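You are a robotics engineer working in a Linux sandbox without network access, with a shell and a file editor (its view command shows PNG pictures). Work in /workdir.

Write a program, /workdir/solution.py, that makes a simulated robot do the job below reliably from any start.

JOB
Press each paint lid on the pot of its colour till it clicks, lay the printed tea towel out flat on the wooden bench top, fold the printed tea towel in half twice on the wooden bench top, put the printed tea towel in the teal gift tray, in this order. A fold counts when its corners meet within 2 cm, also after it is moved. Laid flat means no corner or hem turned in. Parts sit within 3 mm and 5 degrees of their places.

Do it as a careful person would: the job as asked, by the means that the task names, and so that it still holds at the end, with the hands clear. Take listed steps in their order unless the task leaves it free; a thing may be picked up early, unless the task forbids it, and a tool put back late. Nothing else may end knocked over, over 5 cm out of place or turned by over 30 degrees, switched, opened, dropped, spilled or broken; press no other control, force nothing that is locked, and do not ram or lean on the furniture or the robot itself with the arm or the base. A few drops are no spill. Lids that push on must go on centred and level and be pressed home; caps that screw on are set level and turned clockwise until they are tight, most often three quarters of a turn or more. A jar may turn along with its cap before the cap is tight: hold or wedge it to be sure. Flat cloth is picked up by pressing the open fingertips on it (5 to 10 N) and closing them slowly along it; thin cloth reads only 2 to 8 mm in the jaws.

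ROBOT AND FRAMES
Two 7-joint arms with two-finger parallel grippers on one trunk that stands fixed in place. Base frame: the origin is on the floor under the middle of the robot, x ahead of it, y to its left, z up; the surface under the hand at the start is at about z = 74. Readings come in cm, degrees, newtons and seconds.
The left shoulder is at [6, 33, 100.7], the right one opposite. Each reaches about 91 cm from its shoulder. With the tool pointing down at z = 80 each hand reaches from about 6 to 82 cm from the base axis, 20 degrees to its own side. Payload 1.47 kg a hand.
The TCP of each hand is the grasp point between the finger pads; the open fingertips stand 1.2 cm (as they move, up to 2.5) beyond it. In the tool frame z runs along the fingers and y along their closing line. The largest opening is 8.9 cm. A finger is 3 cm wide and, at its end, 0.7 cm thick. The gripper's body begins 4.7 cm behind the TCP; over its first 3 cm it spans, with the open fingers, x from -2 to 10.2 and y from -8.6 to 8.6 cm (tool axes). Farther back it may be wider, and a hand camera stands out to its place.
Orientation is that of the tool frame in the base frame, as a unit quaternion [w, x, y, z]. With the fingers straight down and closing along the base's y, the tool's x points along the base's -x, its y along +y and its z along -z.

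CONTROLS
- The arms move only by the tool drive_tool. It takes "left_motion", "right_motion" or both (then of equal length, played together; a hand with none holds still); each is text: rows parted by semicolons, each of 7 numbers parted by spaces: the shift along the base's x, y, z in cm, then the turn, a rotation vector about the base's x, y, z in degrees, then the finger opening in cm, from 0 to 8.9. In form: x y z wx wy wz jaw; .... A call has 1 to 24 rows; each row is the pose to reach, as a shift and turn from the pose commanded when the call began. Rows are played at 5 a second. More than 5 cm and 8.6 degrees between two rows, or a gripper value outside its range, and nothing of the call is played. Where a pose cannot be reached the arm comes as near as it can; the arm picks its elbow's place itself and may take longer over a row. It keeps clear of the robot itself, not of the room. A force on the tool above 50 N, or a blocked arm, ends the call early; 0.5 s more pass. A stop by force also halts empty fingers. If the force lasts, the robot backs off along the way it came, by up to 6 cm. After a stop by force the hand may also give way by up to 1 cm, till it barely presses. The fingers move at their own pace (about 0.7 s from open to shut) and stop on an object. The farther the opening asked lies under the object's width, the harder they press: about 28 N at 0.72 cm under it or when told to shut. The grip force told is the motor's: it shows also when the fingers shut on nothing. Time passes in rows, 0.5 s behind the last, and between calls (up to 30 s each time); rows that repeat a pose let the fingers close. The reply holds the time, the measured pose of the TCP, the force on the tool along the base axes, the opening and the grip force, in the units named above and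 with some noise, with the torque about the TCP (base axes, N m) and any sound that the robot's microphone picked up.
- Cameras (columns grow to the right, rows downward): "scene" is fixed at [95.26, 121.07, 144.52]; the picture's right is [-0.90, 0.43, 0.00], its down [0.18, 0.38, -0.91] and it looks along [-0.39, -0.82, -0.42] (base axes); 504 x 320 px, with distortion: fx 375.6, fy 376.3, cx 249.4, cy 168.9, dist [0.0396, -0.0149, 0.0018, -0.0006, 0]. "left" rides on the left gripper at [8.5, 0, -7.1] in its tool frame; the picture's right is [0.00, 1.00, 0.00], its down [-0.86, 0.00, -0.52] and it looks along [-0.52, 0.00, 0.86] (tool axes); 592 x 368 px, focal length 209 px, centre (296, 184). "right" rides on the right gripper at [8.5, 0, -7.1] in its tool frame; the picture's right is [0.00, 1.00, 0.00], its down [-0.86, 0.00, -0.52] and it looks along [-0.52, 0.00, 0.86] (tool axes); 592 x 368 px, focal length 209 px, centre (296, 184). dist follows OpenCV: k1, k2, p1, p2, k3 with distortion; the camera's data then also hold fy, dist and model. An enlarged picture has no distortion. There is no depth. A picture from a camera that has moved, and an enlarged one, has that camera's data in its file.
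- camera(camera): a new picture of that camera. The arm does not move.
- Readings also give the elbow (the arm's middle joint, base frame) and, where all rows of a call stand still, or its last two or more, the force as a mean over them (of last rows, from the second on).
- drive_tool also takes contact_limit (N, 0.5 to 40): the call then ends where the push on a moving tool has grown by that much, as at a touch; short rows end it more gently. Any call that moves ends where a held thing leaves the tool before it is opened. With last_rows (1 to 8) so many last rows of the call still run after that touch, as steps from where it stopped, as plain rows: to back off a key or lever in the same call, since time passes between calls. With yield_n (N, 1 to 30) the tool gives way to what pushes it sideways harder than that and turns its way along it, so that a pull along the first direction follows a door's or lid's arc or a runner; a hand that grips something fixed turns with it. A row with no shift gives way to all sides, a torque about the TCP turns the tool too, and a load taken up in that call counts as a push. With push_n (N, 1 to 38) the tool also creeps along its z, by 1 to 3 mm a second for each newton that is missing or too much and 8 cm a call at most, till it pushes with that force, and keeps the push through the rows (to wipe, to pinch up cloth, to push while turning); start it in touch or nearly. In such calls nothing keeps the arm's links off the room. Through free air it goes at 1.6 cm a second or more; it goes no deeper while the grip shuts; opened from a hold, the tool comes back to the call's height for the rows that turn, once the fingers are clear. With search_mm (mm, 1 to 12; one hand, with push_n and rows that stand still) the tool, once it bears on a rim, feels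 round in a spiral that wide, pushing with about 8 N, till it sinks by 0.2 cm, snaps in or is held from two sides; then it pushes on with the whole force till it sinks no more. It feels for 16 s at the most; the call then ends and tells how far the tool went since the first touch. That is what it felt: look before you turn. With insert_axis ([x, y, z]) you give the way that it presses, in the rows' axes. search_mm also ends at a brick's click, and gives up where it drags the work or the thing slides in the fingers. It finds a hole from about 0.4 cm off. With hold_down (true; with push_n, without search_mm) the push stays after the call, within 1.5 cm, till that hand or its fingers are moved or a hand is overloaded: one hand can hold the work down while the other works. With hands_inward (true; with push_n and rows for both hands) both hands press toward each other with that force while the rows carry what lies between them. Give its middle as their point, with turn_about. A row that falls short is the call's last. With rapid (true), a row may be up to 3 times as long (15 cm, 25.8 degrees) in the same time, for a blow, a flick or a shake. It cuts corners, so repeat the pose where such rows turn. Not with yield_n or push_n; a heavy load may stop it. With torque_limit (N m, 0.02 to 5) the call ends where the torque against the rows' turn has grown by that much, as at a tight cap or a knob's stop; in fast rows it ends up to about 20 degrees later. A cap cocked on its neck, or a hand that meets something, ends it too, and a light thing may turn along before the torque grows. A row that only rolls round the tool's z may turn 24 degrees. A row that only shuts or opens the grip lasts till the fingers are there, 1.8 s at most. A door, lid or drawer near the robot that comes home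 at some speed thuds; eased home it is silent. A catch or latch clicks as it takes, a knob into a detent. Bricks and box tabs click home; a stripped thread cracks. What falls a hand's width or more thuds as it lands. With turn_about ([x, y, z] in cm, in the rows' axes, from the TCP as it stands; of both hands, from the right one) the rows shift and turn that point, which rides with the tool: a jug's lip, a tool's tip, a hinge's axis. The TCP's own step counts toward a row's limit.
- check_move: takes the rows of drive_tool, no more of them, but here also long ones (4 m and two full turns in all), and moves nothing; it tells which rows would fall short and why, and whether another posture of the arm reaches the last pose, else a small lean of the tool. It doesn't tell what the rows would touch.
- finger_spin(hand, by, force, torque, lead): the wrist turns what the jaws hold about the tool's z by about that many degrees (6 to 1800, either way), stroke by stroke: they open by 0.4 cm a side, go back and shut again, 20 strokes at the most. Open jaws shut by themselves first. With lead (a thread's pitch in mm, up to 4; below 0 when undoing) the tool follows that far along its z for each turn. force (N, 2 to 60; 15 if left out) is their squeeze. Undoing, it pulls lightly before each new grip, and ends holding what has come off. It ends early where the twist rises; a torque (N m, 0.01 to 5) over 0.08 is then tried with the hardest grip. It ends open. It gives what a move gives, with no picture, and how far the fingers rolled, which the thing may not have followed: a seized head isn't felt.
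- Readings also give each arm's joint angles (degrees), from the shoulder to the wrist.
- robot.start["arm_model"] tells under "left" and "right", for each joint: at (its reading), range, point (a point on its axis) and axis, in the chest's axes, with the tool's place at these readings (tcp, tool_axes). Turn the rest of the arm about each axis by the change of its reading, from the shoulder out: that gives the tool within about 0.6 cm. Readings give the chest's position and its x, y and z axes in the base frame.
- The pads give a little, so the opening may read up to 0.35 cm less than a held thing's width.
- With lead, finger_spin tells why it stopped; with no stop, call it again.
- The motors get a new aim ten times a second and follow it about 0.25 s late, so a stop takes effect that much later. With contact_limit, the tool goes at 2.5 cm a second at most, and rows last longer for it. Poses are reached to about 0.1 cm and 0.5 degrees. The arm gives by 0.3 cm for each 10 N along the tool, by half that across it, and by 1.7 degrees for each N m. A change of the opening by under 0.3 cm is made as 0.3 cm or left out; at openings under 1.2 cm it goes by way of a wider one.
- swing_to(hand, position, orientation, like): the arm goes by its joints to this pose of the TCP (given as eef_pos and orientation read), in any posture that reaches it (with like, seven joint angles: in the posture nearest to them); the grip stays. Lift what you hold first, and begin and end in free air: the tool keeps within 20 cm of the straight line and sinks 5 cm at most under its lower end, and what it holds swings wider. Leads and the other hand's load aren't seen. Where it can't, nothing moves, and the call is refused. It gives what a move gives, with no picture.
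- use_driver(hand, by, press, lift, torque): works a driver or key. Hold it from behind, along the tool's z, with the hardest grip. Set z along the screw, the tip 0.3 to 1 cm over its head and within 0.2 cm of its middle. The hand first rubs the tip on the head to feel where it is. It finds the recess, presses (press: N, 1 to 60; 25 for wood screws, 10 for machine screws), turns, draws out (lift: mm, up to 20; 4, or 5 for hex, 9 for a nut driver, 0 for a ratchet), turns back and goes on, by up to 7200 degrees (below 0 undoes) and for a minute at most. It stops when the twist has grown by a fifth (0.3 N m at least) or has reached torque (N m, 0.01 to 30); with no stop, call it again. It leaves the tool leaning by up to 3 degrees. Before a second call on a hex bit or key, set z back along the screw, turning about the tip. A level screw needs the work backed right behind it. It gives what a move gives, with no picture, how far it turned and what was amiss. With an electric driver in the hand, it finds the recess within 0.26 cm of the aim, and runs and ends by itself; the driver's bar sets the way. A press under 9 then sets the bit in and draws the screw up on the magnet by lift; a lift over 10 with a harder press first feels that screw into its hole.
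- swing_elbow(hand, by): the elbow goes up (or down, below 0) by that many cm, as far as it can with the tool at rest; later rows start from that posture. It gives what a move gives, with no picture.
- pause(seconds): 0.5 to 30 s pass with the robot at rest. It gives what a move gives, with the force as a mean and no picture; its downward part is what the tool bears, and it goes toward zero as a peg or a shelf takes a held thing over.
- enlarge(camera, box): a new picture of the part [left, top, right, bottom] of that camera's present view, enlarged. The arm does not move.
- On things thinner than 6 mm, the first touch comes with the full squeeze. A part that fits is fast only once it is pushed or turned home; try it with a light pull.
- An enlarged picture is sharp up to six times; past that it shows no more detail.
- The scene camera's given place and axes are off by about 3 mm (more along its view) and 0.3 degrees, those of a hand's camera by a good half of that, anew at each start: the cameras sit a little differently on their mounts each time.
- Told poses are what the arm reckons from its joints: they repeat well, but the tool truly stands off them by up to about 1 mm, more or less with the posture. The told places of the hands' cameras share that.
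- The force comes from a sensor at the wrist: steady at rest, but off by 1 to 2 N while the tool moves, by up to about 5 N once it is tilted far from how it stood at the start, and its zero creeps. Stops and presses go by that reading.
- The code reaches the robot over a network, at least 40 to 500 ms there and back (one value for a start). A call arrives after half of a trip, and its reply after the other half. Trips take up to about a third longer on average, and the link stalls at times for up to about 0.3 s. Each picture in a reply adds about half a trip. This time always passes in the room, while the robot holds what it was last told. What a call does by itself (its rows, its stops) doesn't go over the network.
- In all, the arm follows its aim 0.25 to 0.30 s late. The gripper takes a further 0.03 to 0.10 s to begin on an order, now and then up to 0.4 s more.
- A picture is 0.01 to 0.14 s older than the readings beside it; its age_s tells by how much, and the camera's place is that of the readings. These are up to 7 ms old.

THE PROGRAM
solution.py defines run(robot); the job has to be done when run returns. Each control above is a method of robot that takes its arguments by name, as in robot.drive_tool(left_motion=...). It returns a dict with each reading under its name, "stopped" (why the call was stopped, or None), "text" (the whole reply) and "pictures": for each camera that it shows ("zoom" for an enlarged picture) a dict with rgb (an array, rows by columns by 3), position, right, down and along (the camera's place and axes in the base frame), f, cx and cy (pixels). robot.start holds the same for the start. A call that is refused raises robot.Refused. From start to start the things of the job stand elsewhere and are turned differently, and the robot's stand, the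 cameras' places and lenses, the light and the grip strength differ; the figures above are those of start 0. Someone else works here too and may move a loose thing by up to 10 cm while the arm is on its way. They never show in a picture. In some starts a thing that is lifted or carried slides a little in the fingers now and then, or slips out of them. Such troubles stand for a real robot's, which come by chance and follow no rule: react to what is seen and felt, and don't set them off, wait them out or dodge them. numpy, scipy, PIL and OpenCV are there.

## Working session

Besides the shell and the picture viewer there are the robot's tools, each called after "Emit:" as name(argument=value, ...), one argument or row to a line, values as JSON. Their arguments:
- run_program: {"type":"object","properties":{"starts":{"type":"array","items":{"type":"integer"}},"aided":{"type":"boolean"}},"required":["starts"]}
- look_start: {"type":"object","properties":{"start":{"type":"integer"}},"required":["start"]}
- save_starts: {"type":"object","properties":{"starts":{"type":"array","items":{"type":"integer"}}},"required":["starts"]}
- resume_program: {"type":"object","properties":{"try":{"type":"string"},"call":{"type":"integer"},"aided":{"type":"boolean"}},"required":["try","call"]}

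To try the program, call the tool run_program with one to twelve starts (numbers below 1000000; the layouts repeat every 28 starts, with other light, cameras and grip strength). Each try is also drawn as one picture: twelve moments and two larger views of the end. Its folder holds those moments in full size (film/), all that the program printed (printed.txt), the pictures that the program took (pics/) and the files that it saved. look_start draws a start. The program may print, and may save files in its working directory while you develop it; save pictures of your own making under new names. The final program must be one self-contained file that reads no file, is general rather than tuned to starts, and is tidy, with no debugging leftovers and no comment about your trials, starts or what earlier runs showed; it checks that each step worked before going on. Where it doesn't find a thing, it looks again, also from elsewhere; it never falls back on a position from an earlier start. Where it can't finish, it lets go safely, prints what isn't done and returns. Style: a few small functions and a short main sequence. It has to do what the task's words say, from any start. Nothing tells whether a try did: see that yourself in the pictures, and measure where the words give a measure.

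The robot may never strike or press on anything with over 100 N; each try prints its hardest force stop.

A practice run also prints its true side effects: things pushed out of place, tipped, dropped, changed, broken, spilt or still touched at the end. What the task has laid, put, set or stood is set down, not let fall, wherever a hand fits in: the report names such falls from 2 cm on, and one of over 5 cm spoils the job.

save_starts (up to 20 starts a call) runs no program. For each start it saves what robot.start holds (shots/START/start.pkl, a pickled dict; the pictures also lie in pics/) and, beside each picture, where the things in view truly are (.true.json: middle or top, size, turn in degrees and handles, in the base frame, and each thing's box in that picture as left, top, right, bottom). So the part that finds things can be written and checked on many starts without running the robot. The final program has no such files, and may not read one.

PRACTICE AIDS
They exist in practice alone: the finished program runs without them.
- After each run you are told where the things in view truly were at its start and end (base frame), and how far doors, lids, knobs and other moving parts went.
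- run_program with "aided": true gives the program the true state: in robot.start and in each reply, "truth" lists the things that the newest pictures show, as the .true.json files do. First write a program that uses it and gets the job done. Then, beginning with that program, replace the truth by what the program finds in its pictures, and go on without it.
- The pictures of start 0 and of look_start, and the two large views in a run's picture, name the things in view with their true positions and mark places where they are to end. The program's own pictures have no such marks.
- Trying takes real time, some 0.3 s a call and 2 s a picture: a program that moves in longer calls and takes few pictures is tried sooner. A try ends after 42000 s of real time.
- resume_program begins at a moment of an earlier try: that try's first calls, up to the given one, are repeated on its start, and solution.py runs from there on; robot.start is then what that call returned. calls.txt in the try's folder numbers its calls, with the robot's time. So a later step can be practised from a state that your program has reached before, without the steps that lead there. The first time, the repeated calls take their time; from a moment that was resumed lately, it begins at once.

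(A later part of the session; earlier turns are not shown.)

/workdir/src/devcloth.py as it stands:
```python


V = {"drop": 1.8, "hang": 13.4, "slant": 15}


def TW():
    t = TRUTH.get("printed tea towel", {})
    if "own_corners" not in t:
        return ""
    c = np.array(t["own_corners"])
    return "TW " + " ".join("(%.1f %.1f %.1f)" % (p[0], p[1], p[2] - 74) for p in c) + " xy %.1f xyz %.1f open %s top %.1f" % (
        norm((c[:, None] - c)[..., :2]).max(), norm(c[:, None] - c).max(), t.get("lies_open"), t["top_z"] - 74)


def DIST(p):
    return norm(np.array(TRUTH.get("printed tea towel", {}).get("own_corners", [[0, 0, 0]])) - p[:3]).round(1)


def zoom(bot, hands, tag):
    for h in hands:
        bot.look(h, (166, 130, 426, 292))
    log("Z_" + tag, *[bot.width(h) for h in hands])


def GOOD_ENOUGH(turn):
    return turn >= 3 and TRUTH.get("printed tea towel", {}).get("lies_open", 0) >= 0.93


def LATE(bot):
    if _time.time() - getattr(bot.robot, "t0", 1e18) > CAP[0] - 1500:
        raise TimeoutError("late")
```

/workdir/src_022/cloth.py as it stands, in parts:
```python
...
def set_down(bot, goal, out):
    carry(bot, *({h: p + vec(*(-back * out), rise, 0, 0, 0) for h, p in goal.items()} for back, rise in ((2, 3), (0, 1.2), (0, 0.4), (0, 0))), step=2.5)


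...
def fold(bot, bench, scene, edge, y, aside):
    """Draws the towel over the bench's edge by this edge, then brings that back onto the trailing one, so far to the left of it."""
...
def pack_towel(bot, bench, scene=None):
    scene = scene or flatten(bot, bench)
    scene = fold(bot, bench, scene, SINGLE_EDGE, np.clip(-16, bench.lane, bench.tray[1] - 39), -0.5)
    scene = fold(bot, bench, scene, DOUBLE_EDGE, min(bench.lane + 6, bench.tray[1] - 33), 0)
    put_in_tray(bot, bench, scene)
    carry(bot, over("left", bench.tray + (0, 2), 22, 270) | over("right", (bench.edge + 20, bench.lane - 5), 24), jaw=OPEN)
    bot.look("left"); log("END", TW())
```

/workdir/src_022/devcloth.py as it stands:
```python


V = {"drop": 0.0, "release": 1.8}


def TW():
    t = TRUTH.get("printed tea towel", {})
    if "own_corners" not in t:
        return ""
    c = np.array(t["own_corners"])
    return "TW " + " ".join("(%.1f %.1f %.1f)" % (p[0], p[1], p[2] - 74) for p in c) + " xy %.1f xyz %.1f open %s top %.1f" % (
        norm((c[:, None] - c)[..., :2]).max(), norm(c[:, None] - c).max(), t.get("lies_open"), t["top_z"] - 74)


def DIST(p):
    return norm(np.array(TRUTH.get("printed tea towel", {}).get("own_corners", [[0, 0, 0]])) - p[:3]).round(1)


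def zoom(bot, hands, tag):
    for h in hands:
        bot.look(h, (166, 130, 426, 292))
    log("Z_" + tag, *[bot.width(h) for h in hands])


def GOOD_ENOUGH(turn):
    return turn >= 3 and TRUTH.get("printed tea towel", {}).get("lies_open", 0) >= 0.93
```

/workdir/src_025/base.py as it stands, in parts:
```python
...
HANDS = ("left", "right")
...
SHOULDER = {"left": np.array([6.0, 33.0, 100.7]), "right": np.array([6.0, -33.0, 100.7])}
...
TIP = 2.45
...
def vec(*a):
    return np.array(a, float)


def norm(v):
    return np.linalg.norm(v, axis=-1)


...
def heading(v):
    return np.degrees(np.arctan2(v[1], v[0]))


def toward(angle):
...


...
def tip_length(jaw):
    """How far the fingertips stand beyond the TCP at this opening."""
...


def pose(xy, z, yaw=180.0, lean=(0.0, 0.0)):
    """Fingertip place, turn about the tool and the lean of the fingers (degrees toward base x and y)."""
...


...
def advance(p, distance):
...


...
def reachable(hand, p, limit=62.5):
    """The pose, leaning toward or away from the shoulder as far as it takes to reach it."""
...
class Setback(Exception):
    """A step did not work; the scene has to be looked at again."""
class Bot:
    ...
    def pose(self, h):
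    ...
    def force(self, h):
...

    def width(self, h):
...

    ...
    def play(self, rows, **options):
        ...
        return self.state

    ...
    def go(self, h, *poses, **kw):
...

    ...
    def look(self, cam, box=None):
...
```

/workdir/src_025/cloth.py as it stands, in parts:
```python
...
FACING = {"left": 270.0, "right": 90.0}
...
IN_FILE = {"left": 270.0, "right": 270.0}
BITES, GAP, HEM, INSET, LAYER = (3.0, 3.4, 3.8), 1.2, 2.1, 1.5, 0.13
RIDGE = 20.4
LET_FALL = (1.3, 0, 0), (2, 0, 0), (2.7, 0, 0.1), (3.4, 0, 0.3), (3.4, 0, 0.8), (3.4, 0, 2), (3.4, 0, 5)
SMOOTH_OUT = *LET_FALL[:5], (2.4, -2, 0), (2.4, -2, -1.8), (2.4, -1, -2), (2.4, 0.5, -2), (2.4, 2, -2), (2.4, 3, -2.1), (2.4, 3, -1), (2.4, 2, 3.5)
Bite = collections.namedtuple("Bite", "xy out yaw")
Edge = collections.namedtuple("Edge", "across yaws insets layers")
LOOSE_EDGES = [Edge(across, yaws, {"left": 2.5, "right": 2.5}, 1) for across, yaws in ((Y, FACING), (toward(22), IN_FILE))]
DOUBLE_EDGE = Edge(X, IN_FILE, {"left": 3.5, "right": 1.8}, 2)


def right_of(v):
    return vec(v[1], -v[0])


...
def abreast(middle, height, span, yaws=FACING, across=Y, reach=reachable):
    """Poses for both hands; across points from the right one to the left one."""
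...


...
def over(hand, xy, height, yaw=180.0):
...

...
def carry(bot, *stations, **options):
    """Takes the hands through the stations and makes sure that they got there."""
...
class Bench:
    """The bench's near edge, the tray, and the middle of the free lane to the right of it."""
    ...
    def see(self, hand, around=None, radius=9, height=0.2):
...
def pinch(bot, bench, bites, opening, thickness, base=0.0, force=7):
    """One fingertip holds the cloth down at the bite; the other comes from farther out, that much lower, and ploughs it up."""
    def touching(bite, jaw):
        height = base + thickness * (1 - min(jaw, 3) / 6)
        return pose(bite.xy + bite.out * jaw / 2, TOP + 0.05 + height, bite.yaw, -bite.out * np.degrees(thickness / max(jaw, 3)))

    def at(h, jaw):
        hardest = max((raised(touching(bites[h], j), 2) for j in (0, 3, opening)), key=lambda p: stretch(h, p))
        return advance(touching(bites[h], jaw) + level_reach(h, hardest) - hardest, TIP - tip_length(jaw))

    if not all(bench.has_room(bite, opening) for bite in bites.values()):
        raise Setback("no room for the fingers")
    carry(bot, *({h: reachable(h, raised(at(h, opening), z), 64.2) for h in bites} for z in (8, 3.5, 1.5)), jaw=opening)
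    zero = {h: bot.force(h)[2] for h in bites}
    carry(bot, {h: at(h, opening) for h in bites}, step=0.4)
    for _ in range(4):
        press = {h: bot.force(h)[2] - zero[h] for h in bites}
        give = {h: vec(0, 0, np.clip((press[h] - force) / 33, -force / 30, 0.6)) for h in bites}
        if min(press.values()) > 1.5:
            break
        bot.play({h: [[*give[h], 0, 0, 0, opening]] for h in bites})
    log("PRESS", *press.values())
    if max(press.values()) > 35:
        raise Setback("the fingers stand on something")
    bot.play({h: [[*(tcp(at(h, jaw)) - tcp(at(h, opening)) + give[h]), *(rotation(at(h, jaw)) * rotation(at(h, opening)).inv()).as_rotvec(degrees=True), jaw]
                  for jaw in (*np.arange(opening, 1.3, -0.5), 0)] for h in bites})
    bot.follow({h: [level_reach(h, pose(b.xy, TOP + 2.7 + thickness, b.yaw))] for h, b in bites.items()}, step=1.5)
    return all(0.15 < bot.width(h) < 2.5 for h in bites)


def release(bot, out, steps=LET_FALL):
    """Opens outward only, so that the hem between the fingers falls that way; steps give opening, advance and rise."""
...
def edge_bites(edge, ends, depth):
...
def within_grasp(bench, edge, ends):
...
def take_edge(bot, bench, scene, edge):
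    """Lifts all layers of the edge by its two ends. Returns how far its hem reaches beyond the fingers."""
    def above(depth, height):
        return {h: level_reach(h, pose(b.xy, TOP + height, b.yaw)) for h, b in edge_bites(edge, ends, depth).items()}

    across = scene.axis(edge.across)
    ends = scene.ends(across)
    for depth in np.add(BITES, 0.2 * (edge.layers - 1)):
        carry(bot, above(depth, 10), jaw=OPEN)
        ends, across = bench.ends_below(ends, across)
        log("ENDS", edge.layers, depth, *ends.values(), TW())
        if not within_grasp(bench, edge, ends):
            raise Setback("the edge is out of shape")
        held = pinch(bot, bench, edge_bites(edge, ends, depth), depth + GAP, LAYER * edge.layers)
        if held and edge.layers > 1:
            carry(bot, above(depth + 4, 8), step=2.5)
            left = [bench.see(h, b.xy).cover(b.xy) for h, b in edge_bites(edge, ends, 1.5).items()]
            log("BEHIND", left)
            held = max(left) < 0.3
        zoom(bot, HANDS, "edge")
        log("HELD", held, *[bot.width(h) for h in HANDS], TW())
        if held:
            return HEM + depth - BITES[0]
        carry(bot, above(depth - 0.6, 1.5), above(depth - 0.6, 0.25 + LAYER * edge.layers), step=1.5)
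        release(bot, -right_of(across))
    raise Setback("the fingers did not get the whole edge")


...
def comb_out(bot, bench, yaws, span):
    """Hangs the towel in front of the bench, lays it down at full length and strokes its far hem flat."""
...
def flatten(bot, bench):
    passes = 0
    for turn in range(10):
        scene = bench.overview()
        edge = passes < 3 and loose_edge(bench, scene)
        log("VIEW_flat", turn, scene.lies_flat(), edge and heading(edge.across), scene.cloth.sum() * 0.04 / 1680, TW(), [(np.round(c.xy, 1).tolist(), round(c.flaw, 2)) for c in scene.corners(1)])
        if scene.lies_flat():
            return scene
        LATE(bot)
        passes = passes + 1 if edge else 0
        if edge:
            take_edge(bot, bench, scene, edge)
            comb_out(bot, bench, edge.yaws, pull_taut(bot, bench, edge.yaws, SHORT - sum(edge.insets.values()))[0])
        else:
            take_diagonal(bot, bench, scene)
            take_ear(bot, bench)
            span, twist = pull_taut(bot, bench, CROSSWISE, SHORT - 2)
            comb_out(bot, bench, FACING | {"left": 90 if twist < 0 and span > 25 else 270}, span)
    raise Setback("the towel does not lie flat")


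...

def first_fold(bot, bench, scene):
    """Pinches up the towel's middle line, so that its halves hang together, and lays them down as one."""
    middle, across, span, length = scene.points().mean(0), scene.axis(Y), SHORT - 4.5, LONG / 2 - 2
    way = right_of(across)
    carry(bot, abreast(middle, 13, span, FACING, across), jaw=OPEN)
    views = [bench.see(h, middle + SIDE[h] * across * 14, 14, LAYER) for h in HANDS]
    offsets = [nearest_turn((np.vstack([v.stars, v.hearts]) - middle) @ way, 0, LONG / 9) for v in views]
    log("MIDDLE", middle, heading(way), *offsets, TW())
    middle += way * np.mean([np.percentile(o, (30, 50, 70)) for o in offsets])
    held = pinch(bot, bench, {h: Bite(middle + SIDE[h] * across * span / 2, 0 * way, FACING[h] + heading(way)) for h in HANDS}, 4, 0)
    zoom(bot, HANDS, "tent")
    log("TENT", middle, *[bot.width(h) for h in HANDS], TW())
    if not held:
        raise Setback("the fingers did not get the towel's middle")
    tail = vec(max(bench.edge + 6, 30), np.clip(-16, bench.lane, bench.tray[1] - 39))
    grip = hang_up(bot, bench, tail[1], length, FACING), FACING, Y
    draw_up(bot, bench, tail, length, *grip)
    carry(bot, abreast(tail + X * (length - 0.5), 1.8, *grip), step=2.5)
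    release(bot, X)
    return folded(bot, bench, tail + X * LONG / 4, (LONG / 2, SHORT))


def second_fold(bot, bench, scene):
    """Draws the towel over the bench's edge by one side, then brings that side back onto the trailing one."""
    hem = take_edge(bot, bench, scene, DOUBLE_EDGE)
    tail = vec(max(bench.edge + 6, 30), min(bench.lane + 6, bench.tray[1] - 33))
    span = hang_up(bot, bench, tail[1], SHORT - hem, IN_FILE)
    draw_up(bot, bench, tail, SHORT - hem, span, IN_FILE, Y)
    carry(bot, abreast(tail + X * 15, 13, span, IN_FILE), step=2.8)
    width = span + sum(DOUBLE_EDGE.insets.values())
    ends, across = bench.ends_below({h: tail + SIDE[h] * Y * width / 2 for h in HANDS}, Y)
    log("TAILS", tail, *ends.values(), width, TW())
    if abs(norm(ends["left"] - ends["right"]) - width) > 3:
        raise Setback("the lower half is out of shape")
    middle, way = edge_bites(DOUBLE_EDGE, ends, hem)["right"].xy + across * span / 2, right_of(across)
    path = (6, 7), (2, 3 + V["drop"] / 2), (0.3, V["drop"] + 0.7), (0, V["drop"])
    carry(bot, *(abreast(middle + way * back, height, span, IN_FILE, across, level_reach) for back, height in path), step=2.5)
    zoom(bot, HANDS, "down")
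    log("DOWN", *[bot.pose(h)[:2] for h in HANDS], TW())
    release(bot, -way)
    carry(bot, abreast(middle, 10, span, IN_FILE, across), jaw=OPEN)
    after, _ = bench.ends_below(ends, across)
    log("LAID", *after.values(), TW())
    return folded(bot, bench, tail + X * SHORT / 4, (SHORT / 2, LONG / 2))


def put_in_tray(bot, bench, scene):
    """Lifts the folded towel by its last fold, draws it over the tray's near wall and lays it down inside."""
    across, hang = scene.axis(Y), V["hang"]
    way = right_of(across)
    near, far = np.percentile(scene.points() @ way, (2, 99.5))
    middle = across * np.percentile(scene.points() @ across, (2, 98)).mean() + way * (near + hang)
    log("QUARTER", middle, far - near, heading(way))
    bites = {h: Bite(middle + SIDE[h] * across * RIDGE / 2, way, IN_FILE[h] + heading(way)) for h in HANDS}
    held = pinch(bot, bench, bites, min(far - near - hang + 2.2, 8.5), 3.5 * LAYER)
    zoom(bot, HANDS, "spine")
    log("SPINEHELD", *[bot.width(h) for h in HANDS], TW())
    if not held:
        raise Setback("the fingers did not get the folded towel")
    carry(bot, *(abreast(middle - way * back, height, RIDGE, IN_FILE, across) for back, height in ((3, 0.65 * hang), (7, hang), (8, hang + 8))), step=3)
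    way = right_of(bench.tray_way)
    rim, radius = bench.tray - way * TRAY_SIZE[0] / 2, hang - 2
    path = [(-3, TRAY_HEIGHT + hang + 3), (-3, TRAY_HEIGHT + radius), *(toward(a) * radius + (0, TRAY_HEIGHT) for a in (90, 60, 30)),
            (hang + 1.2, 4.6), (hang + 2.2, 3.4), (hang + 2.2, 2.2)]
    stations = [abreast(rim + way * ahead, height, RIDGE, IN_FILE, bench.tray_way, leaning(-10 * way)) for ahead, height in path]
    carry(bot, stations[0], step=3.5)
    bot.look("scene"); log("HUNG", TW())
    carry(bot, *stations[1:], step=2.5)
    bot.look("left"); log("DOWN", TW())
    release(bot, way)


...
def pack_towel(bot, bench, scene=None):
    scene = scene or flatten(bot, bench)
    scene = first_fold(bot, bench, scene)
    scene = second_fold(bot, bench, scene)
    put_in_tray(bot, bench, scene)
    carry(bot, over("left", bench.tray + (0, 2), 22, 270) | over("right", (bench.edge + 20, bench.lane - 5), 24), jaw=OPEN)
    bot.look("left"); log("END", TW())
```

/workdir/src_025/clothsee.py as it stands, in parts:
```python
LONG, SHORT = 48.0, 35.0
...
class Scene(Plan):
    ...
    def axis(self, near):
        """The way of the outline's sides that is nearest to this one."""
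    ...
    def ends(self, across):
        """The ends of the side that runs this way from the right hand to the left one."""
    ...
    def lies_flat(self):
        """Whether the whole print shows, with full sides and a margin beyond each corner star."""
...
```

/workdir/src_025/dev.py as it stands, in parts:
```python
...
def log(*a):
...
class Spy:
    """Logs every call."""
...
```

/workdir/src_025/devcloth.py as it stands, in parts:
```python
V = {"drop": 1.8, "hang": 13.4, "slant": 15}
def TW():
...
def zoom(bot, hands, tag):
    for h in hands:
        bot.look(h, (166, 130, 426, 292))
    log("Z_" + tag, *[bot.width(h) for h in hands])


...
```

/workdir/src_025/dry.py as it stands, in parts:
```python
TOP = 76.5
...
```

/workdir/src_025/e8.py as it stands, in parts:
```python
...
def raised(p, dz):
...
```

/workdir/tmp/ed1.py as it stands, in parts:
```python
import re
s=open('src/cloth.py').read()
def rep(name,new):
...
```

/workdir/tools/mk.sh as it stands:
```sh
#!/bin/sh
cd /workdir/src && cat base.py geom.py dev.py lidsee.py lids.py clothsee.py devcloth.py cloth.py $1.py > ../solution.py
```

View /workdir/tmp/a.png

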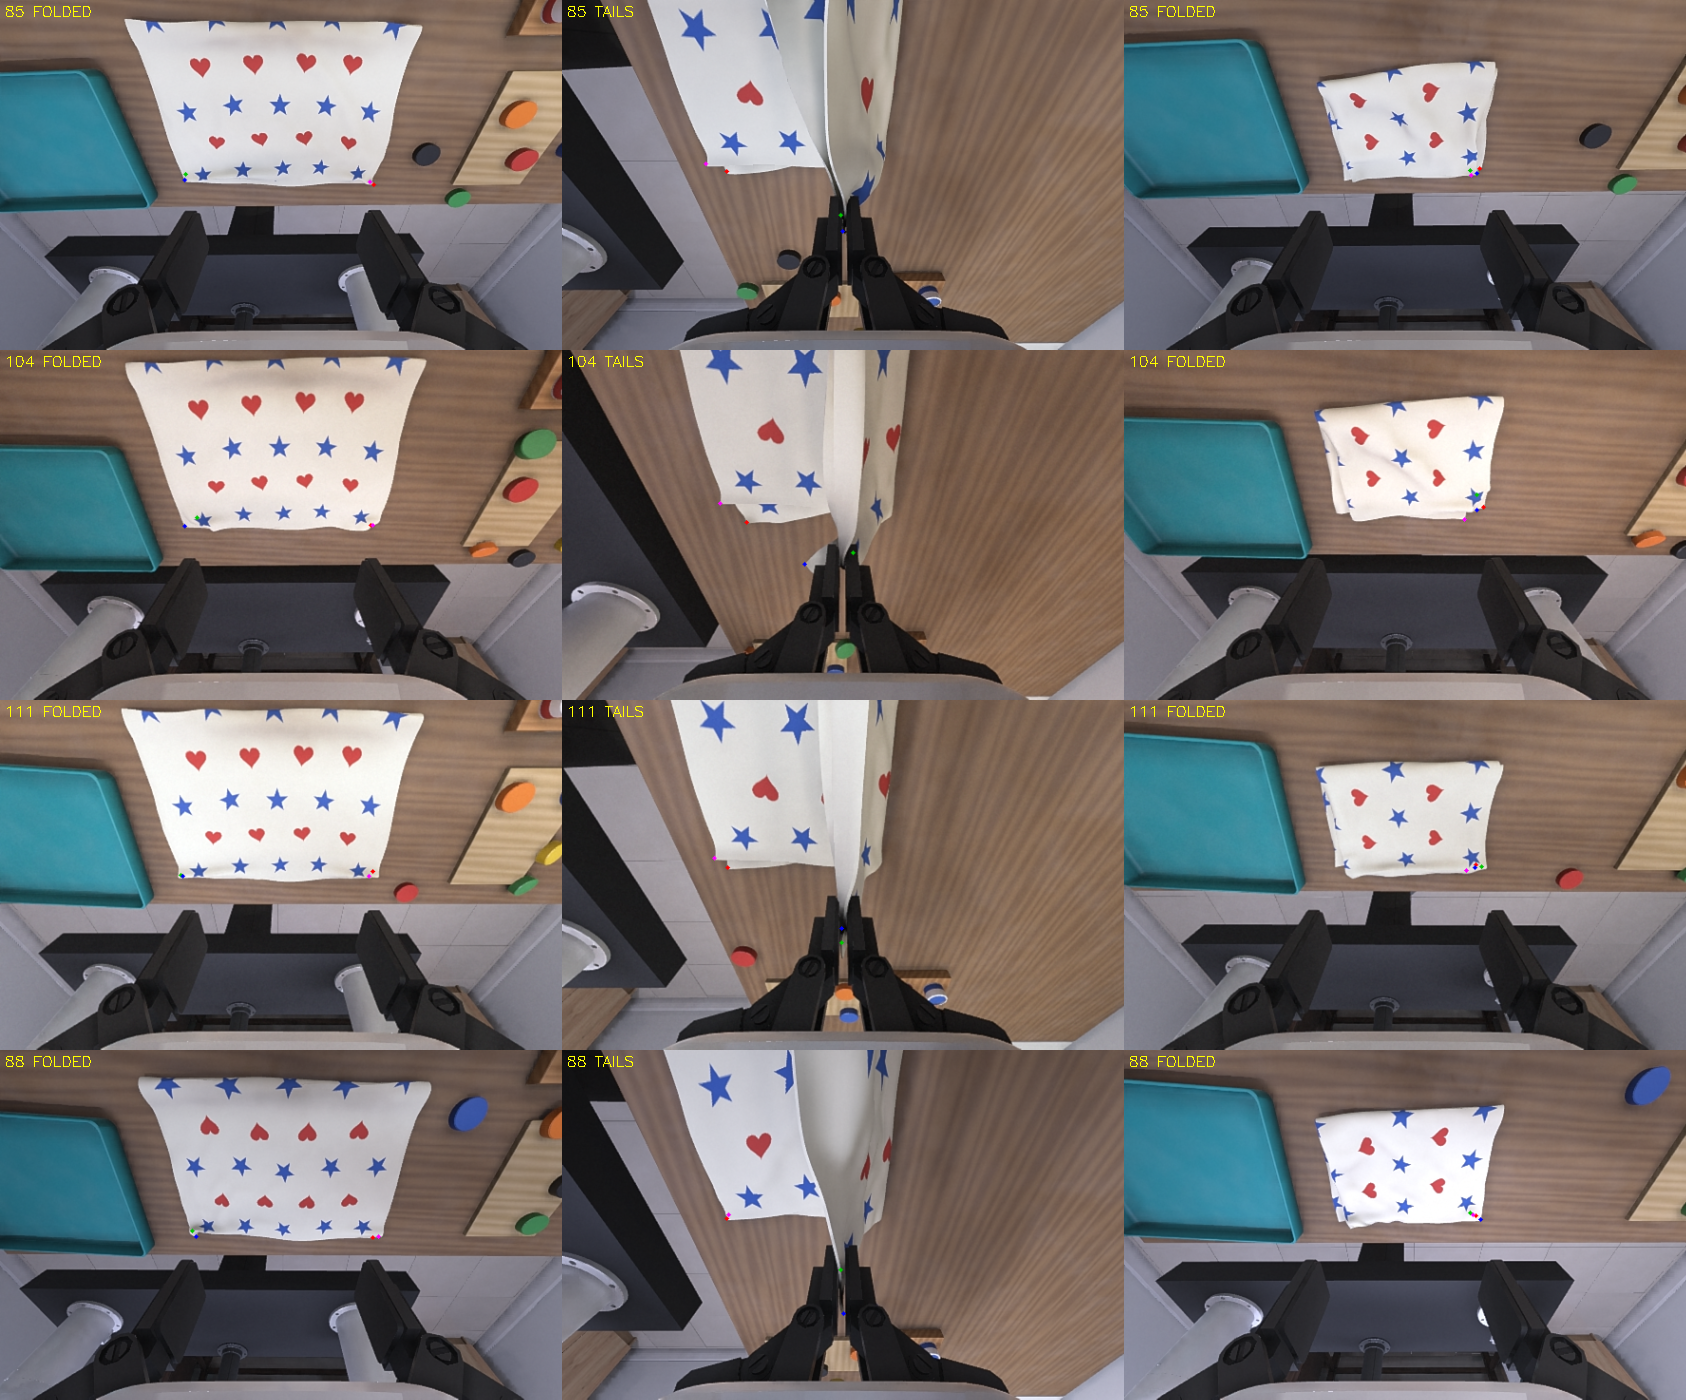

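```bash
cd /workdir && sed -n 150,165p src_022/cloth.py && sed -n 325,410p src_022/cloth.py && cat src/e16.py && grep -n "FOLDED" -B3 runs/022_start{85,111}/log.txt | cut -c1-120 && grep -n "" runs/022_start85/calls.txt | sed -n 84,94p | cut -c1-150; cat tmp/t7.py; sed -n 1,83p src/dry.py
```

```text
    bot.follow({h: [level_reach(h, pose(b.xy, TOP + 2.7 + thickness, b.yaw))] for h, b in bites.items()}, step=1.5)
    return all(0.15 < bot.width(h) < 2.5 for h in bites)


def release(bot, out, steps):
    """Opens outward only, so that the hem between the fingers falls that way; steps give opening, advance and rise."""
    rows = {}
    for h in HANDS:
        way, back = rotation(bot.pose(h)).apply([[0, 1, 0], [0, 0, -1]])
        way, back = way * np.sign(way[:2] @ out), back if back[0] < 0 else vec(0, 0, 1)
        rows[h] = [[*(way * jaw / 2 + vec(*out, 0) * ahead + back * max(rise, -way[2] * jaw)), 0, 0, 0, jaw] for jaw, ahead, rise in steps]
    bot.play(rows)


def grip_spots(bench, scene, hand):
    points = scene.xy[ndi.distance_transform_edt(scene.cloth) * scene.cell > 2.6]


def set_down(bot, goal, out):
    carry(bot, *({h: p + vec(*(-back * out), rise, 0, 0, 0) for h, p in goal.items()} for back, rise in ((2, 3), (0, 1.2), (0, 0.4), (0, 0))), step=2.5)


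def comb_out(bot, bench, yaws, span):
    """Hangs the towel in front of the bench, draws it up over the edge and lays it down at full length."""
    start, end = vec(bench.edge - 5, bench.lane), vec(max(bench.edge + 4.5, 27) + LONG - HEM, bench.lane)
    end[1] += np.clip(2 * (norm(end + Y * span / 2 - SHOULDER["left"][:2]) - 81.5), 0, 8)
    carry(bot, abreast(start + (15, 2), 30, span - 1, {h: (bot.pose(h)[3] + yaws[h]) / 2 for h in HANDS}), abreast(start, LONG + 2, span, yaws))
    carry(bot, *(abreast(xy, z, span, yaws) for xy, z in ((start, LONG - 10), (start + (31, 0), 7), (end - (6, 0), 4))), step=3.8)
    set_down(bot, abreast(end, 0.85, span, yaws, Y, lambda h, p: reachable(h, p, 63.2)), X)
    release(bot, X, PAT_DOWN)


def loose_edge(bench, scene, sure):
    """A short edge that the hands can take, with so many of its ends known by the print to be corners."""
    for edge in LOOSE_EDGES if scene.area() > 0.62 * LONG * SHORT else ():
        across = scene.axis(edge.across)
        ends = scene.ends(across)
        known = sum(norm(c.xy - end) < 3 and abs(c.short @ across) > 0.8 for c in scene.corners(0.6) for end in ends.values())
        if known >= sure and within_grasp(bench, edge, ends):
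            return edge


def flatten(bot, bench):
    edge = None
    for turn in range(8):
        scene = bench.overview()
        edge = loose_edge(bench, scene, 2 if edge else 1)
        log("VIEW_flat", turn, scene.lies_flat(), edge and heading(edge.across), scene.cloth.sum() * 0.04 / 1680, [(np.round(c.xy, 1).tolist(), round(c.flaw, 2)) for c in scene.corners(1)], TW())
        if (scene.lies_flat() or turn > 4 and scene.area() > LONG * SHORT) and within_grasp(bench, SINGLE_EDGE, scene.ends(scene.axis(Y))):
            return scene
        if edge:
            take_edge(bot, bench, scene, edge)
            comb_out(bot, bench, edge.yaws, pull_taut(bot, bench, edge.yaws, SHORT - sum(edge.insets.values()))[0])
        else:
            take_diagonal(bot, bench, scene)
            take_ear(bot, bench)
            span, twist = pull_taut(bot, bench, CROSSWISE, SHORT - 2)
            comb_out(bot, bench, IN_FILE | {"left": 90 if twist < 0 and span > 25 else 270}, span)
    raise Setback("the towel does not lie flat")


def hang_up(bot, edge, place):
    """Lifts the towel clear, turns the held edge along the bench's edge and takes it to that place in front of it."""
    left, right = (bot.pose(h)[:2] for h in HANDS)
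    middle, angle, span = (left + right) / 2, heading(left - right), apart(bot)
    carry(bot, *(paired(middle + (place - middle) * k, edge.length + 2 * k, span, edge.yaws, toward(angle + (90 - angle) * k)) for k in np.linspace(0, 1, 6)), step=3.5)


def fold(bot, bench, scene, edge, y, aside):
    """Draws the towel over the bench's edge by this edge, then brings that back onto the trailing one, so far to the left of it."""
    hem = take_edge(bot, bench, scene, edge)
    span, half, front = apart(bot), edge.length / 2, vec(bench.edge - 5, y)
    tail = vec(max(bench.edge + 6, 30), y)
    hang_up(bot, edge, front)
    bot.look("scene"); log("HANG", TW())
    arc = (front, edge.length - 10), (tail + X * (1.6 * half - 2.5), half - 3), (tail + X * (half - 2), half - 4.5), (tail + X * 15, 13)
    carry(bot, *(abreast(xy, height, span, edge.yaws) for xy, height in arc), step=2.8)
    width = span + sum(edge.insets.values())
    ends, across = bench.ends_below({h: tail + SIDE[h] * Y * width / 2 for h in HANDS}, Y)
    log("TAILS", tail, *ends.values(), width, TW())
    surplus = norm(ends["left"] - ends["right"]) - width
    if abs(surplus) > 3:
        raise Setback("the lower half is out of shape")
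    middle = edge_bites(edge, ends, hem)["right"].xy + across * (span / 2 + aside + surplus / 2 * (edge.layers == 1))
    carry(bot, abreast(middle + right_of(across) * 6, 7, span, edge.yaws, across), step=2.8)
    set_down(bot, abreast(middle, 0.25 + 2 * LAYER * edge.layers + V["drop"], span, edge.yaws, across, level_reach), -right_of(across))
    zoom(bot, HANDS, "down")
    log("DOWN", *[bot.pose(h)[:2] for h in HANDS], TW())
    release(bot, -right_of(across), LET_FALL)
    carry(bot, abreast(middle, 10, span, edge.yaws, across), jaw=OPEN)
    after, _ = bench.ends_below(ends, across)
    zoom(bot, HANDS, "laid")
    log("LAID", *after.values(), TW())
    carry(bot, bench.post | over("right", tail + X * half / 2, 22), jaw=OPEN)
    bench.find_tray(bot.look("left"))
    scene = bench.see("right", height=2 * LAYER * edge.layers)
    log("FOLDED", vec(*cv2.minAreaRect(np.float32(scene.points()))[1]), scene.area(), TW())
    return scene


def draw_over(bot, rim, across, wall, floor, distance):
    """Hangs the folded towel before a rim that stands as high as wall, draws it over that and lets it go that far behind it."""


def run(robot):
    try:
        bot = Bot(Spy(robot))
        bench = Bench(bot)
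        V.update(lean=30, drop=0.3)
        pack_towel(bot, bench, bench.overview())
    except Exception:
        log(_tb.format_exc())
runs/022_start85/log.txt-113-#86 [1809] PIC 24 left [[37.8, -28.2, 75.9], [39.0, 6.0, 74.3], [37.7, 6.4, 74.2], [37.1, -
runs/022_start85/log.txt-114-TRAYSEEN [44.75, 27.68] [22.29, 29.59] 1.61 [44.8, 27.6, 74.4] -88.0
runs/022_start85/log.txt-115-#87 [1811] PIC 25 right [[37.8, -28.2, 75.9], [39.0, 6.0, 74.3], [37.7, 6.4, 74.2], [37.1, 
runs/022_start85/log.txt:116:FOLDED [37.35, 25.04] 882.8 TW (37.8 -28.2 1.9) (39.0 6.0 0.3) (37.7 6.4 0.2) (37.1 -28.5 0
--
runs/022_start85/log.txt-157-#117 [2247] PIC 41 left [[36.9, -19.1, 74.1], [36.8, -17.1, 74.8], [36.6, -18.2, 75.5], [35
runs/022_start85/log.txt-158-TRAYSEEN [44.74, 27.67] [22.27, 29.59] 1.55 [44.8, 27.6, 74.4] -88.0
runs/022_start85/log.txt-159-#118 [2250] PIC 42 right [[36.9, -19.1, 74.1], [36.8, -17.1, 74.8], [36.6, -18.2, 75.5], [3
runs/022_start85/log.txt:160:FOLDED [18.45, 25.32] 436.24 TW (36.9 -19.1 0.1) (36.8 -17.1 0.8) (36.6 -18.2 1.5) (35.6 -1
--
runs/022_start111/log.txt-115-#88 [1833] PIC 24 left [[38.9, -29.3, 74.2], [38.3, 5.7, 74.6], [38.0, 5.6, 74.3], [37.8, 
runs/022_start111/log.txt-116-TRAYSEEN [44.24, 26.73] [29.69, 23.12] 86.5 [45.1, 26.6, 74.4] -93.0
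runs/022_start111/log.txt-117-#89 [1835] PIC 25 right [[38.9, -29.3, 74.2], [38.3, 5.7, 74.6], [38.0, 5.6, 74.3], [37.8,
runs/022_start111/log.txt:118:FOLDED [37.4, 25.0] 888.52 TW (38.9 -29.3 0.2) (38.3 5.7 0.6) (38.0 5.6 0.3) (37.8 -29.0 0
--
runs/022_start111/log.txt-159-#119 [2268] PIC 41 left [[37.1, -19.1, 74.1], [37.1, -19.9, 74.7], [36.8, -18.9, 74.4], [3
runs/022_start111/log.txt-160-TRAYSEEN [44.23, 26.77] [29.73, 23.09] 86.42 [45.1, 26.6, 74.4] -93.0
runs/022_start111/log.txt-161-#120 [2270] PIC 42 right [[37.1, -19.1, 74.1], [37.1, -19.9, 74.7], [36.8, -18.9, 74.4], [
runs/022_start111/log.txt:162:FOLDED [18.14, 26.55] 448.64 TW (37.1 -19.1 0.1) (37.1 -19.9 0.7) (36.8 -18.9 0.4) (36.1 -
84:84 163.4 s enlarge
85:85 167.2 s drive_tool
86:86 167.3 s camera
87:87 168.0 s camera
88:88 170.6 s drive_tool
89:89 170.7 s camera
90:90 170.9 s camera
91:91 172.4 s drive_tool
92:92 173.8 s drive_tool
93:93 174.6 s drive_tool
94:94 177.5 s drive_tool
# offline rehearsal with IK check of every row
import sys; sys.path.insert(0,'tools')
from fake import *
import ik as K
g={}; exec(open('solution.py').read(),g)
class F2(Fake):
    q={'left':None,'right':None}
    def drive_tool(s,**kw):
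        st0=s.st
        for h in ('left','right'):
            if h+'_motion' in kw:
                rs=kw[h+'_motion'].split(';'); m=0
                for i in range(1,len(rs)+1):
                    t=s.t; b=g['Bot'].__new__(g['Bot']); b.state=Fake.drive_tool(s,**{h+'_motion':';'.join(rs[:i])}); s.st=st0; s.t=t
                    m=max(m,g['stretch'](h,b.pose(h)))
                if m>64.35: print('STRETCHWARN',h,round(m,2),b.pose(h).round(1))
        st=Fake.drive_tool(s,**kw); b=g['Bot'].__new__(g['Bot']); b.state=st
        for h in ('left','right'):
            if h+'_motion' in kw and kw[h+'_motion'].count(';')>1:
                p=b.pose(h); q,e=K.ik(h,p)
                rel=p[3]-g['heading'](p[:3]-g['SHOULDER'][h])
                if e>0.3 or not 10<rel<350: print('IKWARN',h,p.round(1),round(e,1),round(rel))
        return st
g['run'](F2(int(sys.argv[1])))


TOP = 76.5
W = {}
_log = log
_init = Plan.__init__
Bot.width = lambda self, h: 0.4
zoom = lambda *a: None


def fake_look(self, cam, box=None):
    if cam == "scene":
        return None
    p = self.pose(cam); R = rotation(p)
    return dict(position=tcp(p) + R.apply([8.5, 0, -7.1]), right=R.apply([0, 1, 0]), down=R.apply([-.856, 0, -.517]), along=R.apply([-.517, 0, .856]), f=209, cx=296, cy=184, rgb=np.zeros((240, 592, 3), np.uint8))


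Bot.look = fake_look


def paint(self, pic, z, low, high, cell):
    _init(self, pic, z, low, high, cell)
    xy = self.xy; rgb = self.rgb
    rgb[:] = 60
    rgb[xy[..., 0] > W["xn"]] = (140, 110, 88)
    rgb[(abs(xy - W["tray"]) < TRAY_SIZE / 2).all(-1)] = (20, 130, 140)
    o, u, v, a, b = W["towel"]
    q = (xy - o) @ np.array([u, v]).T
    m = (q > 0).all(-1) & (q < (a, b)).all(-1)
    rgb[m] = 235
    rgb[m & (norm((q - STARS[0] + (5.33, 3.5)) % (10.67, 7) - (5.33, 3.5)) < 1.2)] = (50, 80, 190)
    rgb[m & (norm((q - HEARTS[0] + (5.33, 3.5)) % (10.67, 7) - (5.33, 3.5)) < 1.2) & (q[..., 1] > 3) & (q[..., 1] < 32)] = (200, 50, 50)
    rgb[~self.seen] = 0


Plan.__init__ = paint


def log(*a):
    _log(*a)
    b = W.get("bench"); k = str(a[0])
    if k.startswith("#") and b:
        _log("    elbows", b.bot.state["left_elbow"], b.bot.state["right_elbow"], b.bot.state["left_joint angles"], b.bot.state["right_joint angles"])
    if k == "PRESS":
        W["n"] += 1
        if W["n"] == 1:
            W["towel"] = vec(b.edge + 24, b.lane + 2), toward(25), toward(115), 33, 14
        if W["n"] == 2:
            W["towel"] = vec(b.edge + 16, b.lane - 5), toward(-20), toward(70), 33, 14
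        if W["n"] == 3:
            s = 1 if START % 2 else -1
            W["towel"] = vec(b.edge + 7, min(b.lane + 10, 0) - 4), toward(-20 - 36 * s), toward(-20 + 54 * s), 30, 20
        if W["n"] == 4:
            W["towel"] = vec(b.edge + 12, b.lane + 1), toward(-54), toward(36), 30, 30
        if W["n"] == 5:
            W["towel"] = vec(max(b.edge + 4, 27), b.lane - 17.5), X, Y, 40, 35
            if START > 0 and START % 2:
                W["towel"] = vec(b.edge + 18, b.lane + 18), -Y, X, 42, 35
        if W["n"] == 6:
            W["towel"] = vec(max(b.edge + 3, 26), b.lane - 17.5), X, Y, 49, 35.4
        if W["n"] == 7:
            W["towel"] = vec(max(b.edge + 6, 30), np.clip(-16, b.lane, b.tray[1] - 39) - 17.5), X, Y, 24, 35
        if W["n"] == 8:
            W["towel"] = W["towel"][:4] + (28,)
    if k == "HANG" and W["n"] == 8:
        W["towel"] = vec(max(b.edge + 6, 30), min(b.lane + 6, b.tray[1] - 33) - 12), X, Y, 17.5, 24


def run(robot):
    try:
        bot = Bot(Spy(robot))
        W.update(xn=TRUTH["wooden bench top"]["top"][0] - 40, tray=vec(*TRUTH["towel tray"]["top"][:2]), n=0)
        W["towel"] = vec(*TRUTH["printed tea towel"]["centre"][:2]) - (10, 7), X, Y, 20, 14
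        W["bench"] = bench = Bench(bot)
        log("BENCH", bench.edge, bench.lane, bench.tray, bench.tray_way)
        bot.go("right", pose((38, -46), 114, 340), pose((58, bench.lane - 36), 85, 180))
        pack_towel(bot, bench)
        log("DONE")
    except Exception:
        log(_tb.format_exc())

wood_colour = lambda pic: (np.log(145 / 93), np.log(93))
Scene.lies_flat = lambda self: self.area() > 1600
```

```bash
cd /workdir && python - <<'E'
import re
s=open('src/cloth.py').read(); o=open('src_022/cloth.py').read()
def fn(src,name):
    m=re.search(r'^def %s\(.*?(?=^def |\Z)'%name,src,re.S|re.M); return m.group(0)
def put(name,text):
    global s
    s=s.replace(fn(s,name),text)
s=s.replace(s[s.index('RIDGE = 20.4'):s.index('def right_of')],'''LET_FALL = (1.3, 0, 0), (2, 0, 0), (2.7, 0, 0.1), (3.4, 0, 0.3), (3.4, 0, 0.8), (3.4, 0, 2), (3.4, 0, 5)
PAT_DOWN = (1.3, 0, 0), (2.3, 0, 0.5), (3.4, 0, 0.9), (3.4, 0, 0.9), (2.4, 1, 0.8), (1.4, 2, 0.2), (1.4, 2, 0), (1.4, 2, 1), (1.4, 2, 5.5)
Bite = collections.namedtuple("Bite", "xy out yaw")
Edge = collections.namedtuple("Edge", "across yaws insets layers length")
LOOSE_EDGES = [Edge(across, yaws, {"left": 2.5, "right": 2.5}, 1, LONG) for across, yaws in ((Y, FACING), (toward(22), IN_FILE))]
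SINGLE_EDGE = Edge(Y, FACING, {"left": INSET, "right": INSET}, 1, LONG)
DOUBLE_EDGE = Edge(X, IN_FILE, {"left": 3.5, "right": 1.8}, 2, SHORT)


''')
put('release',fn(o,'release').replace('def release(bot, out, steps):','def release(bot, out, steps, hands=HANDS):').replace('for h in HANDS','for h in hands'))
s=s.replace('release(bot, -right_of(across))','release(bot, -right_of(across), LET_FALL)')
put('draw_up',fn(o,'set_down'))
put('comb_out','''def comb_out(bot, bench, yaws, span):
    """Hangs the towel in front of the bench, draws it up over the edge and lays it down at full length."""
    def with_margin(hand, p):
        ahead = vec(*(2.7 * way), 0, 0, 0, 0)
        return reachable(hand, p + ahead, 63.6) - ahead

    length, tail = LONG - HEM, vec(max(bench.edge + 4, 27), bench.lane)
    too_far = norm(tail + (LONG, span / 2) - SHOULDER["left"][:2]) - 80
    tail[1] += np.clip(too_far, 0, 2)
    way = toward(np.clip(1.5 * (too_far - 4), 0, 4.5))
    grip = span, yaws, -right_of(way)
    front, end = tail - way * (tail[0] - bench.edge + 5), tail + way * length
    carry(bot, abreast(front + (15, 2), 30, span - 1, {h: (bot.pose(h)[3] + yaws[h]) / 2 for h in HANDS}), abreast(front, LONG + 2, *grip))
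    carry(bot, *(abreast(xy, z, *grip) for xy, z in ((front, LONG - 10), (front + 31 * way, 7), (end - 6 * way, 4))), step=3.8)
    set_down(bot, abreast(end, 0.85, *grip, with_margin), way)
    release(bot, way, PAT_DOWN)
    log("COMBED", tail, TW())


''')
s=s.replace('''        if scene.lies_flat():
            return scene
''','''        if scene.lies_flat() and within_grasp(bench, SINGLE_EDGE, scene.ends(scene.axis(Y))):
            return scene
''')
put('hang_up',fn(o,'hang_up'))
put('folded','');put('first_fold','')
put('second_fold',fn(o,'fold'))
put('put_in_tray','''def put_in_tray(bot, bench, scene):
    """Takes the folded towel by its first fold and draws it over the tray's wall, so low that its layers keep lying on each other."""
    way, points = scene.axis(Y), scene.points()
    middle = right_of(way) * np.percentile(points @ right_of(way), (2, 98)).mean()
    front = np.max(points[abs((points - middle) @ right_of(way)) < 1.5] @ way)
    bite = Bite(middle + way * (front - V["bite"]), way, heading(way) + 90)
    log("QUARTER", bite.xy, heading(way), TW())
    carry(bot, over("right", bite.xy + (8, -30), 16, 180))
    held = pinch(bot, bench, {"left": bite}, V["bite"] + GAP, V["thick4"])
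    zoom(bot, ["left"], "spine")
    log("SPINEHELD", bot.width("left"), 0, TW())
    if not held:
        raise Setback("the fingers did not get the folded towel")
    way, yaw = bench.tray_way, heading(bench.tray_way) + 90
    carry(bot, over("left", bite.xy - 2 * way, 7, bite.yaw), over("left", bench.tray - 17 * way, 8.5, yaw), step=2)
    bot.look("scene"); bot.look("left"); log("HUNG", TW())
    carry(bot, *(over("left", bench.tray + ahead * way, height, yaw) for ahead, height in ((-8, 8), (0, 7))), step=2)
    bot.look("scene"); bot.look("left"); log("HUNG", TW())
    carry(bot, *(over("left", bench.tray + ahead * way, height, yaw) for ahead, height in ((7, 5), (9, 3), (9, 1.8))), step=2)
    bot.look("left"); log("DOWN", TW())
    release(bot, way, LET_FALL, ["left"])


''')
s=s.replace('''    scene = first_fold(bot, bench, scene)
    scene = second_fold(bot, bench, scene)
''','''    scene = fold(bot, bench, scene, SINGLE_EDGE, np.clip(-16, bench.lane, bench.tray[1] - 39), -0.5)
    finish(bot, bench, scene)


def finish(bot, bench, scene):
    scene = fold(bot, bench, scene, DOUBLE_EDGE, min(bench.lane + 6, bench.tray[1] - 35), 0)
''')
s=s.replace("held = pinch(bot, bench, edge_bites(edge, ends, depth), depth + GAP, LAYER * edge.layers)","held = pinch(bot, bench, edge_bites(edge, ends, depth), depth + GAP, *((LAYER,) if edge.layers == 1 else (V['thick'], 0, V['force'])))")
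s=s.replace('''        if min(press.values()) > 1.5:
            break''','''        if min(press.values()) > 0.6 * force - 2.7:
            break''')
open('src/cloth.py','w').write(s)
d=open('src/devcloth.py').read()
d=re.sub(r'V = \{.*\}','V = {"drop": 0.6, "bite": 4.0, "thick4": 0.4, "thick": 0.18, "force": 15}',d)
open('src/devcloth.py','w').write(d)
E
grep -n "PRESS" runs/022_start85/log.txt runs/022_start111/log.txt | cut -c1-100; grep -n "ENDS 2" -A14 runs/022_start85/log.txt | cut -c1-260
```

```text
runs/022_start85/log.txt:16:PRESS 2.8
runs/022_start85/log.txt:29:PRESS 2.3
runs/022_start85/log.txt:42:PRESS 3.1
runs/022_start85/log.txt:56:PRESS 4.0
runs/022_start85/log.txt:83:PRESS 3.6 5.5
runs/022_start85/log.txt:124:PRESS 3.8 3.2
runs/022_start85/log.txt:166:PRESS 1.8 2.6
runs/022_start111/log.txt:15:PRESS 2.2
runs/022_start111/log.txt:29:PRESS 3.1
runs/022_start111/log.txt:42:PRESS 3.6
runs/022_start111/log.txt:56:PRESS 2.6
runs/022_start111/log.txt:85:PRESS 3.5 2.9
runs/022_start111/log.txt:126:PRESS 3.5 2.8
runs/022_start111/log.txt:169:PRESS 1.6 2.4
120:ENDS 2 3.2 [61.23, 7.44] [37.55, 6.62] TW (37.8 -28.2 1.9) (39.0 6.0 0.3) (37.7 6.4 0.2) (37.1 -28.5 0.1) xy 34.9 xyz 34.9 open 0.52 top 1.9
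121-#91 [1825] t=172.4  l n=4 [57.76, 6.27, 75.52, 181.95, 0.18, -3.67] F[0.1, -0.2, 0.3] w4.35 j7=55 | r n=4 [39.42, 5.66, 75.54, 182.06, -0.17, -3.1] F[-0.2, 0.2, 0.0] w4.40 j7=35 |   
122-#92 [1836] t=173.8  l n=4 [57.78, 6.41, 74.09, 182.18, 0.06, -3.32] F[0.2, 0.5, 1.4] w4.40 j7=55 | r n=4 [39.37, 5.74, 74.13, 182.06, 0.18, -3.44] F[0.3, 0.0, 1.0] w4.40 j7=35 |   
123-#93 [1845] t=174.6  l n=1 [57.76, 6.38, 74.07, 182.06, 0.06, -3.21] F[-0.7, 1.2, 4.1] w4.40 j7=55 | r n=1 [39.39, 5.75, 74.06, 182.06, 0.18, -3.44] F[-0.3, -0.3, 3.2] w4.40 j7=35 |   
124-PRESS 3.8 3.2
125-#94 [1889] t=177.5  l n=8 [57.81, 4.04, 74.34, 182.18, 0.44, -4.92] F[-1.1, 1.2, 7.0] w0.19 j7=57 | r n=8 [39.54, 3.72, 74.31, 181.95, 0.43, -4.92] F[0.2, 1.2, 5.1] w0.29 j7=34 |   
126-#95 [1916] t=179.2  l n=2 [57.85, 4.28, 76.62, 181.95, -0.23, -0.0] F[-0.2, 0.0, -0.2] w0.19 j7=57 | r n=2 [39.46, 3.35, 76.66, 181.95, -0.12, 0.11] F[0.2, 0.2, 0.1] w0.29 j7=31 |   
127-#96 [1943] t=181.2  l n=3 [58.05, 0.19, 82.04, 181.95, -0.23, -0.0] F[-0.2, -0.1, -0.3] w0.19 j7=57 | r n=3 [39.54, -0.51, 81.88, 181.95, -0.11, -0.0] F[0.4, -0.1, 0.1] w0.29 j7=34 |   
128-#97 [1945] PIC 28 left [[37.6, -28.0, 75.8], [39.5, -0.5, 82.1], [38.6, -0.6, 82.5], [37.1, -28.3, 74.1]] 0.44 83.7
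129-#98 [1949] PIC 29 right [[37.6, -28.0, 75.8], [39.5, -0.5, 82.1], [38.6, -0.6, 82.5], [37.1, -28.3, 74.1]] 0.44 83.7
130-BEHIND [np.float64(0.0), np.float64(0.0)]
131-#99 [1953] PIC 30 left [166, 130, 426, 292] [[37.6, -28.0, 75.8], [39.5, -0.5, 82.1], [38.6, -0.6, 82.5], [37.1, -28.3, 74.1]] 0.44 83.7
132-#100 [1955] PIC 31 right [166, 130, 426, 292] [[37.6, -28.0, 75.8], [39.5, -0.5, 82.1], [38.6, -0.6, 82.5], [37.1, -28.3, 74.1]] 0.44 83.7
133-Z_edge 0.19 0.29
134-HELD True 0.19 0.29 TW (37.6 -28.0 1.8) (39.5 -0.5 8.1) (38.6 -0.6 8.5) (37.1 -28.3 0.1) xy 27.9 xyz 29.0 open 0.44 top 9.7
```

```bash
cd /workdir && cat > src/e18.py <<'E'


def probe(bot, h, bite, opening, thickness):
    p = advance(pose(bite.xy + bite.out * opening / 2, TOP + 0.05 + max(thickness, 0.26) - thickness / 2, bite.yaw, -bite.out * np.degrees(thickness / opening)), TIP - tip_length(opening))
    bot.go(h, raised(p, 0.8), jaw=opening)
    f0, t0 = bot.force(h), vec(*bot.state[h + "_ft_torque"])
    bot.go(h, raised(p, -0.25), step=0.6)
    for dz in (0, -0.35):
        if dz:
            bot.play({h: [[0, 0, dz, 0, 0, 0, opening]] * 2})
        f, t = bot.force(h) - f0, vec(*bot.state[h + "_ft_torque"]) - t0
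        out = vec(*bite.out, 0)
        moment = (t * 100 - np.cross([0, 0, -2.35], f)) @ np.cross(out, [0, 0, 1])
        q = bot.pose(h)
        log("PROBE", thickness, "tilt_cm", -np.radians(q[4:] @ bite.out) * opening, "z", advance(q, tip_length(opening) - TIP)[2] - TOP, "F", f, "T", t * 100, "centre_out", moment / f[2])


def run(robot):
    try:
        bot = Bot(Spy(robot))
        bench = Bench(bot)
        scene = bench.see("right", height=0.3)
        edge = np.percentile(scene.points()[abs(scene.points()[:, 0] - 49) < 1][:, 1], 0.5)
        bite = Bite(vec(49, edge + 3.2), -Y, 180)
        bare = Bite(vec(68, edge + 8), -Y, 180)
        carry(bot, over("right", bare.xy, 5), jaw=4.4)
        for t in (0.1, 0, -0.1):
            probe(bot, "right", bare, 4.4, t)
        carry(bot, over("right", bare.xy, 6), over("right", bite.xy, 6), over("right", bite.xy, 2), jaw=4.4)
        for t in (0.4, 0.28, 0.18, 0.08, -0.02):
            probe(bot, "right", bite, 4.4, t)
        carry(bot, over("right", bite.xy, 15), jaw=4.4)
        finish(bot, bench, scene)
    except Exception:
        log(_tb.format_exc())
E
sed -i 's/bench.tray\[1\] - 33) - 12/bench.tray[1] - 35) - 12/; s/b.tray\[1\] - 33) - 12/b.tray[1] - 35) - 12/' src/dry.py
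tools/mk.sh dry; for k in 1 7 13 18 23; do echo == $k; python tmp/t7.py $k | grep -E "WARN|DONE|Error|Setback|File" | tail -6; done
```

```text
== 1
DONE
== 7
DONE
== 13
DONE
== 18
DONE
== 23
DONE
```

```bash
cd /workdir && tools/mk.sh e18 && python -c "import ast;ast.parse(open('solution.py').read())"
```

```text
(no output)
```

Emit:
resume_program(
  try="022_start111",
  call=89,
  aided=true,
)

```text
start 111: the program ran to its end; ended at 261 s after 79 calls; force stops 0; side effects: none; picture: runs/026_start111/film.png
truly, at the start (base frame, cm): red paint lid middle [34.8, -36.2, 74.6], turned -83.0 degrees; yellow paint lid middle [43.3, -57.4, 75.2], turned -153.0 degrees; green paint lid middle [36.7, -56.8, 75.1], turned 102.0 degrees; blue paint lid middle [52.8, -54.6, 75.5], turned 87.0 degrees; orange paint lid middle [52.1, -45.6, 75.5], turned 80.0 degrees; black paint lid middle [66.6, -63.4, 74.6], turned 56.0 degrees; printed tea towel middle [75.0, 35.4, 76.0], its own corners [[80.6, 41.1, 74.1], [73.2, 41.6, 74.1], [76.7, 36.9, 74.8], [79.0, 40.8, 75.2]], 21% lying open; wooden bench top top [72.3, -12.8, 74.0], turned 90.0 degrees; towel tray top [45.1, 26.6, 74.4], turned -93.0 degrees; teal gift tray middle [45.1, 26.6, 75.7], turned -93.0 degrees; lid board middle [46.3, -49.8, 74.4], turned -90.0 degrees
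truly, at the end (base frame, cm): red paint lid middle [34.8, -36.2, 74.6], turned -83.0 degrees; yellow paint lid middle [43.3, -57.4, 75.2], turned -153.0 degrees; green paint lid middle [36.7, -56.8, 75.1], turned 102.0 degrees; blue paint lid middle [52.8, -54.6, 75.5], turned 87.0 degrees; orange paint lid middle [52.1, -45.6, 75.5], turned 80.0 degrees; black paint lid middle [66.6, -63.4, 74.6], turned 56.0 degrees; printed tea towel middle [44.5, 25.6, 74.9], its own corners [[35.7, 12.9, 75.1], [35.2, 14.2, 75.0], [35.5, 14.4, 74.6], [33.9, 17.8, 74.7]], 27% lying open; wooden bench top top [72.3, -12.8, 74.0], turned 90.0 degrees; towel tray top [45.1, 26.6, 74.4], turned -93.0 degrees; teal gift tray middle [45.1, 26.6, 75.7], turned -93.0 degrees; lid board middle [46.3, -49.8, 74.4], turned -90.0 degrees; paint set middle [65.3, -48.8, 76.1], turned -90.0 degrees
solution.py:1195: RuntimeWarning: divide by zero encountered in scalar divide
  log("PROBE", thickness, "tilt_cm", -np.radians(q[4:] @ bite.out) * opening, "z", advance(q, tip_length(opening) - TIP)[2] - TOP, "F", f, "T", t * 100, "centre_out", moment / f[2])
```

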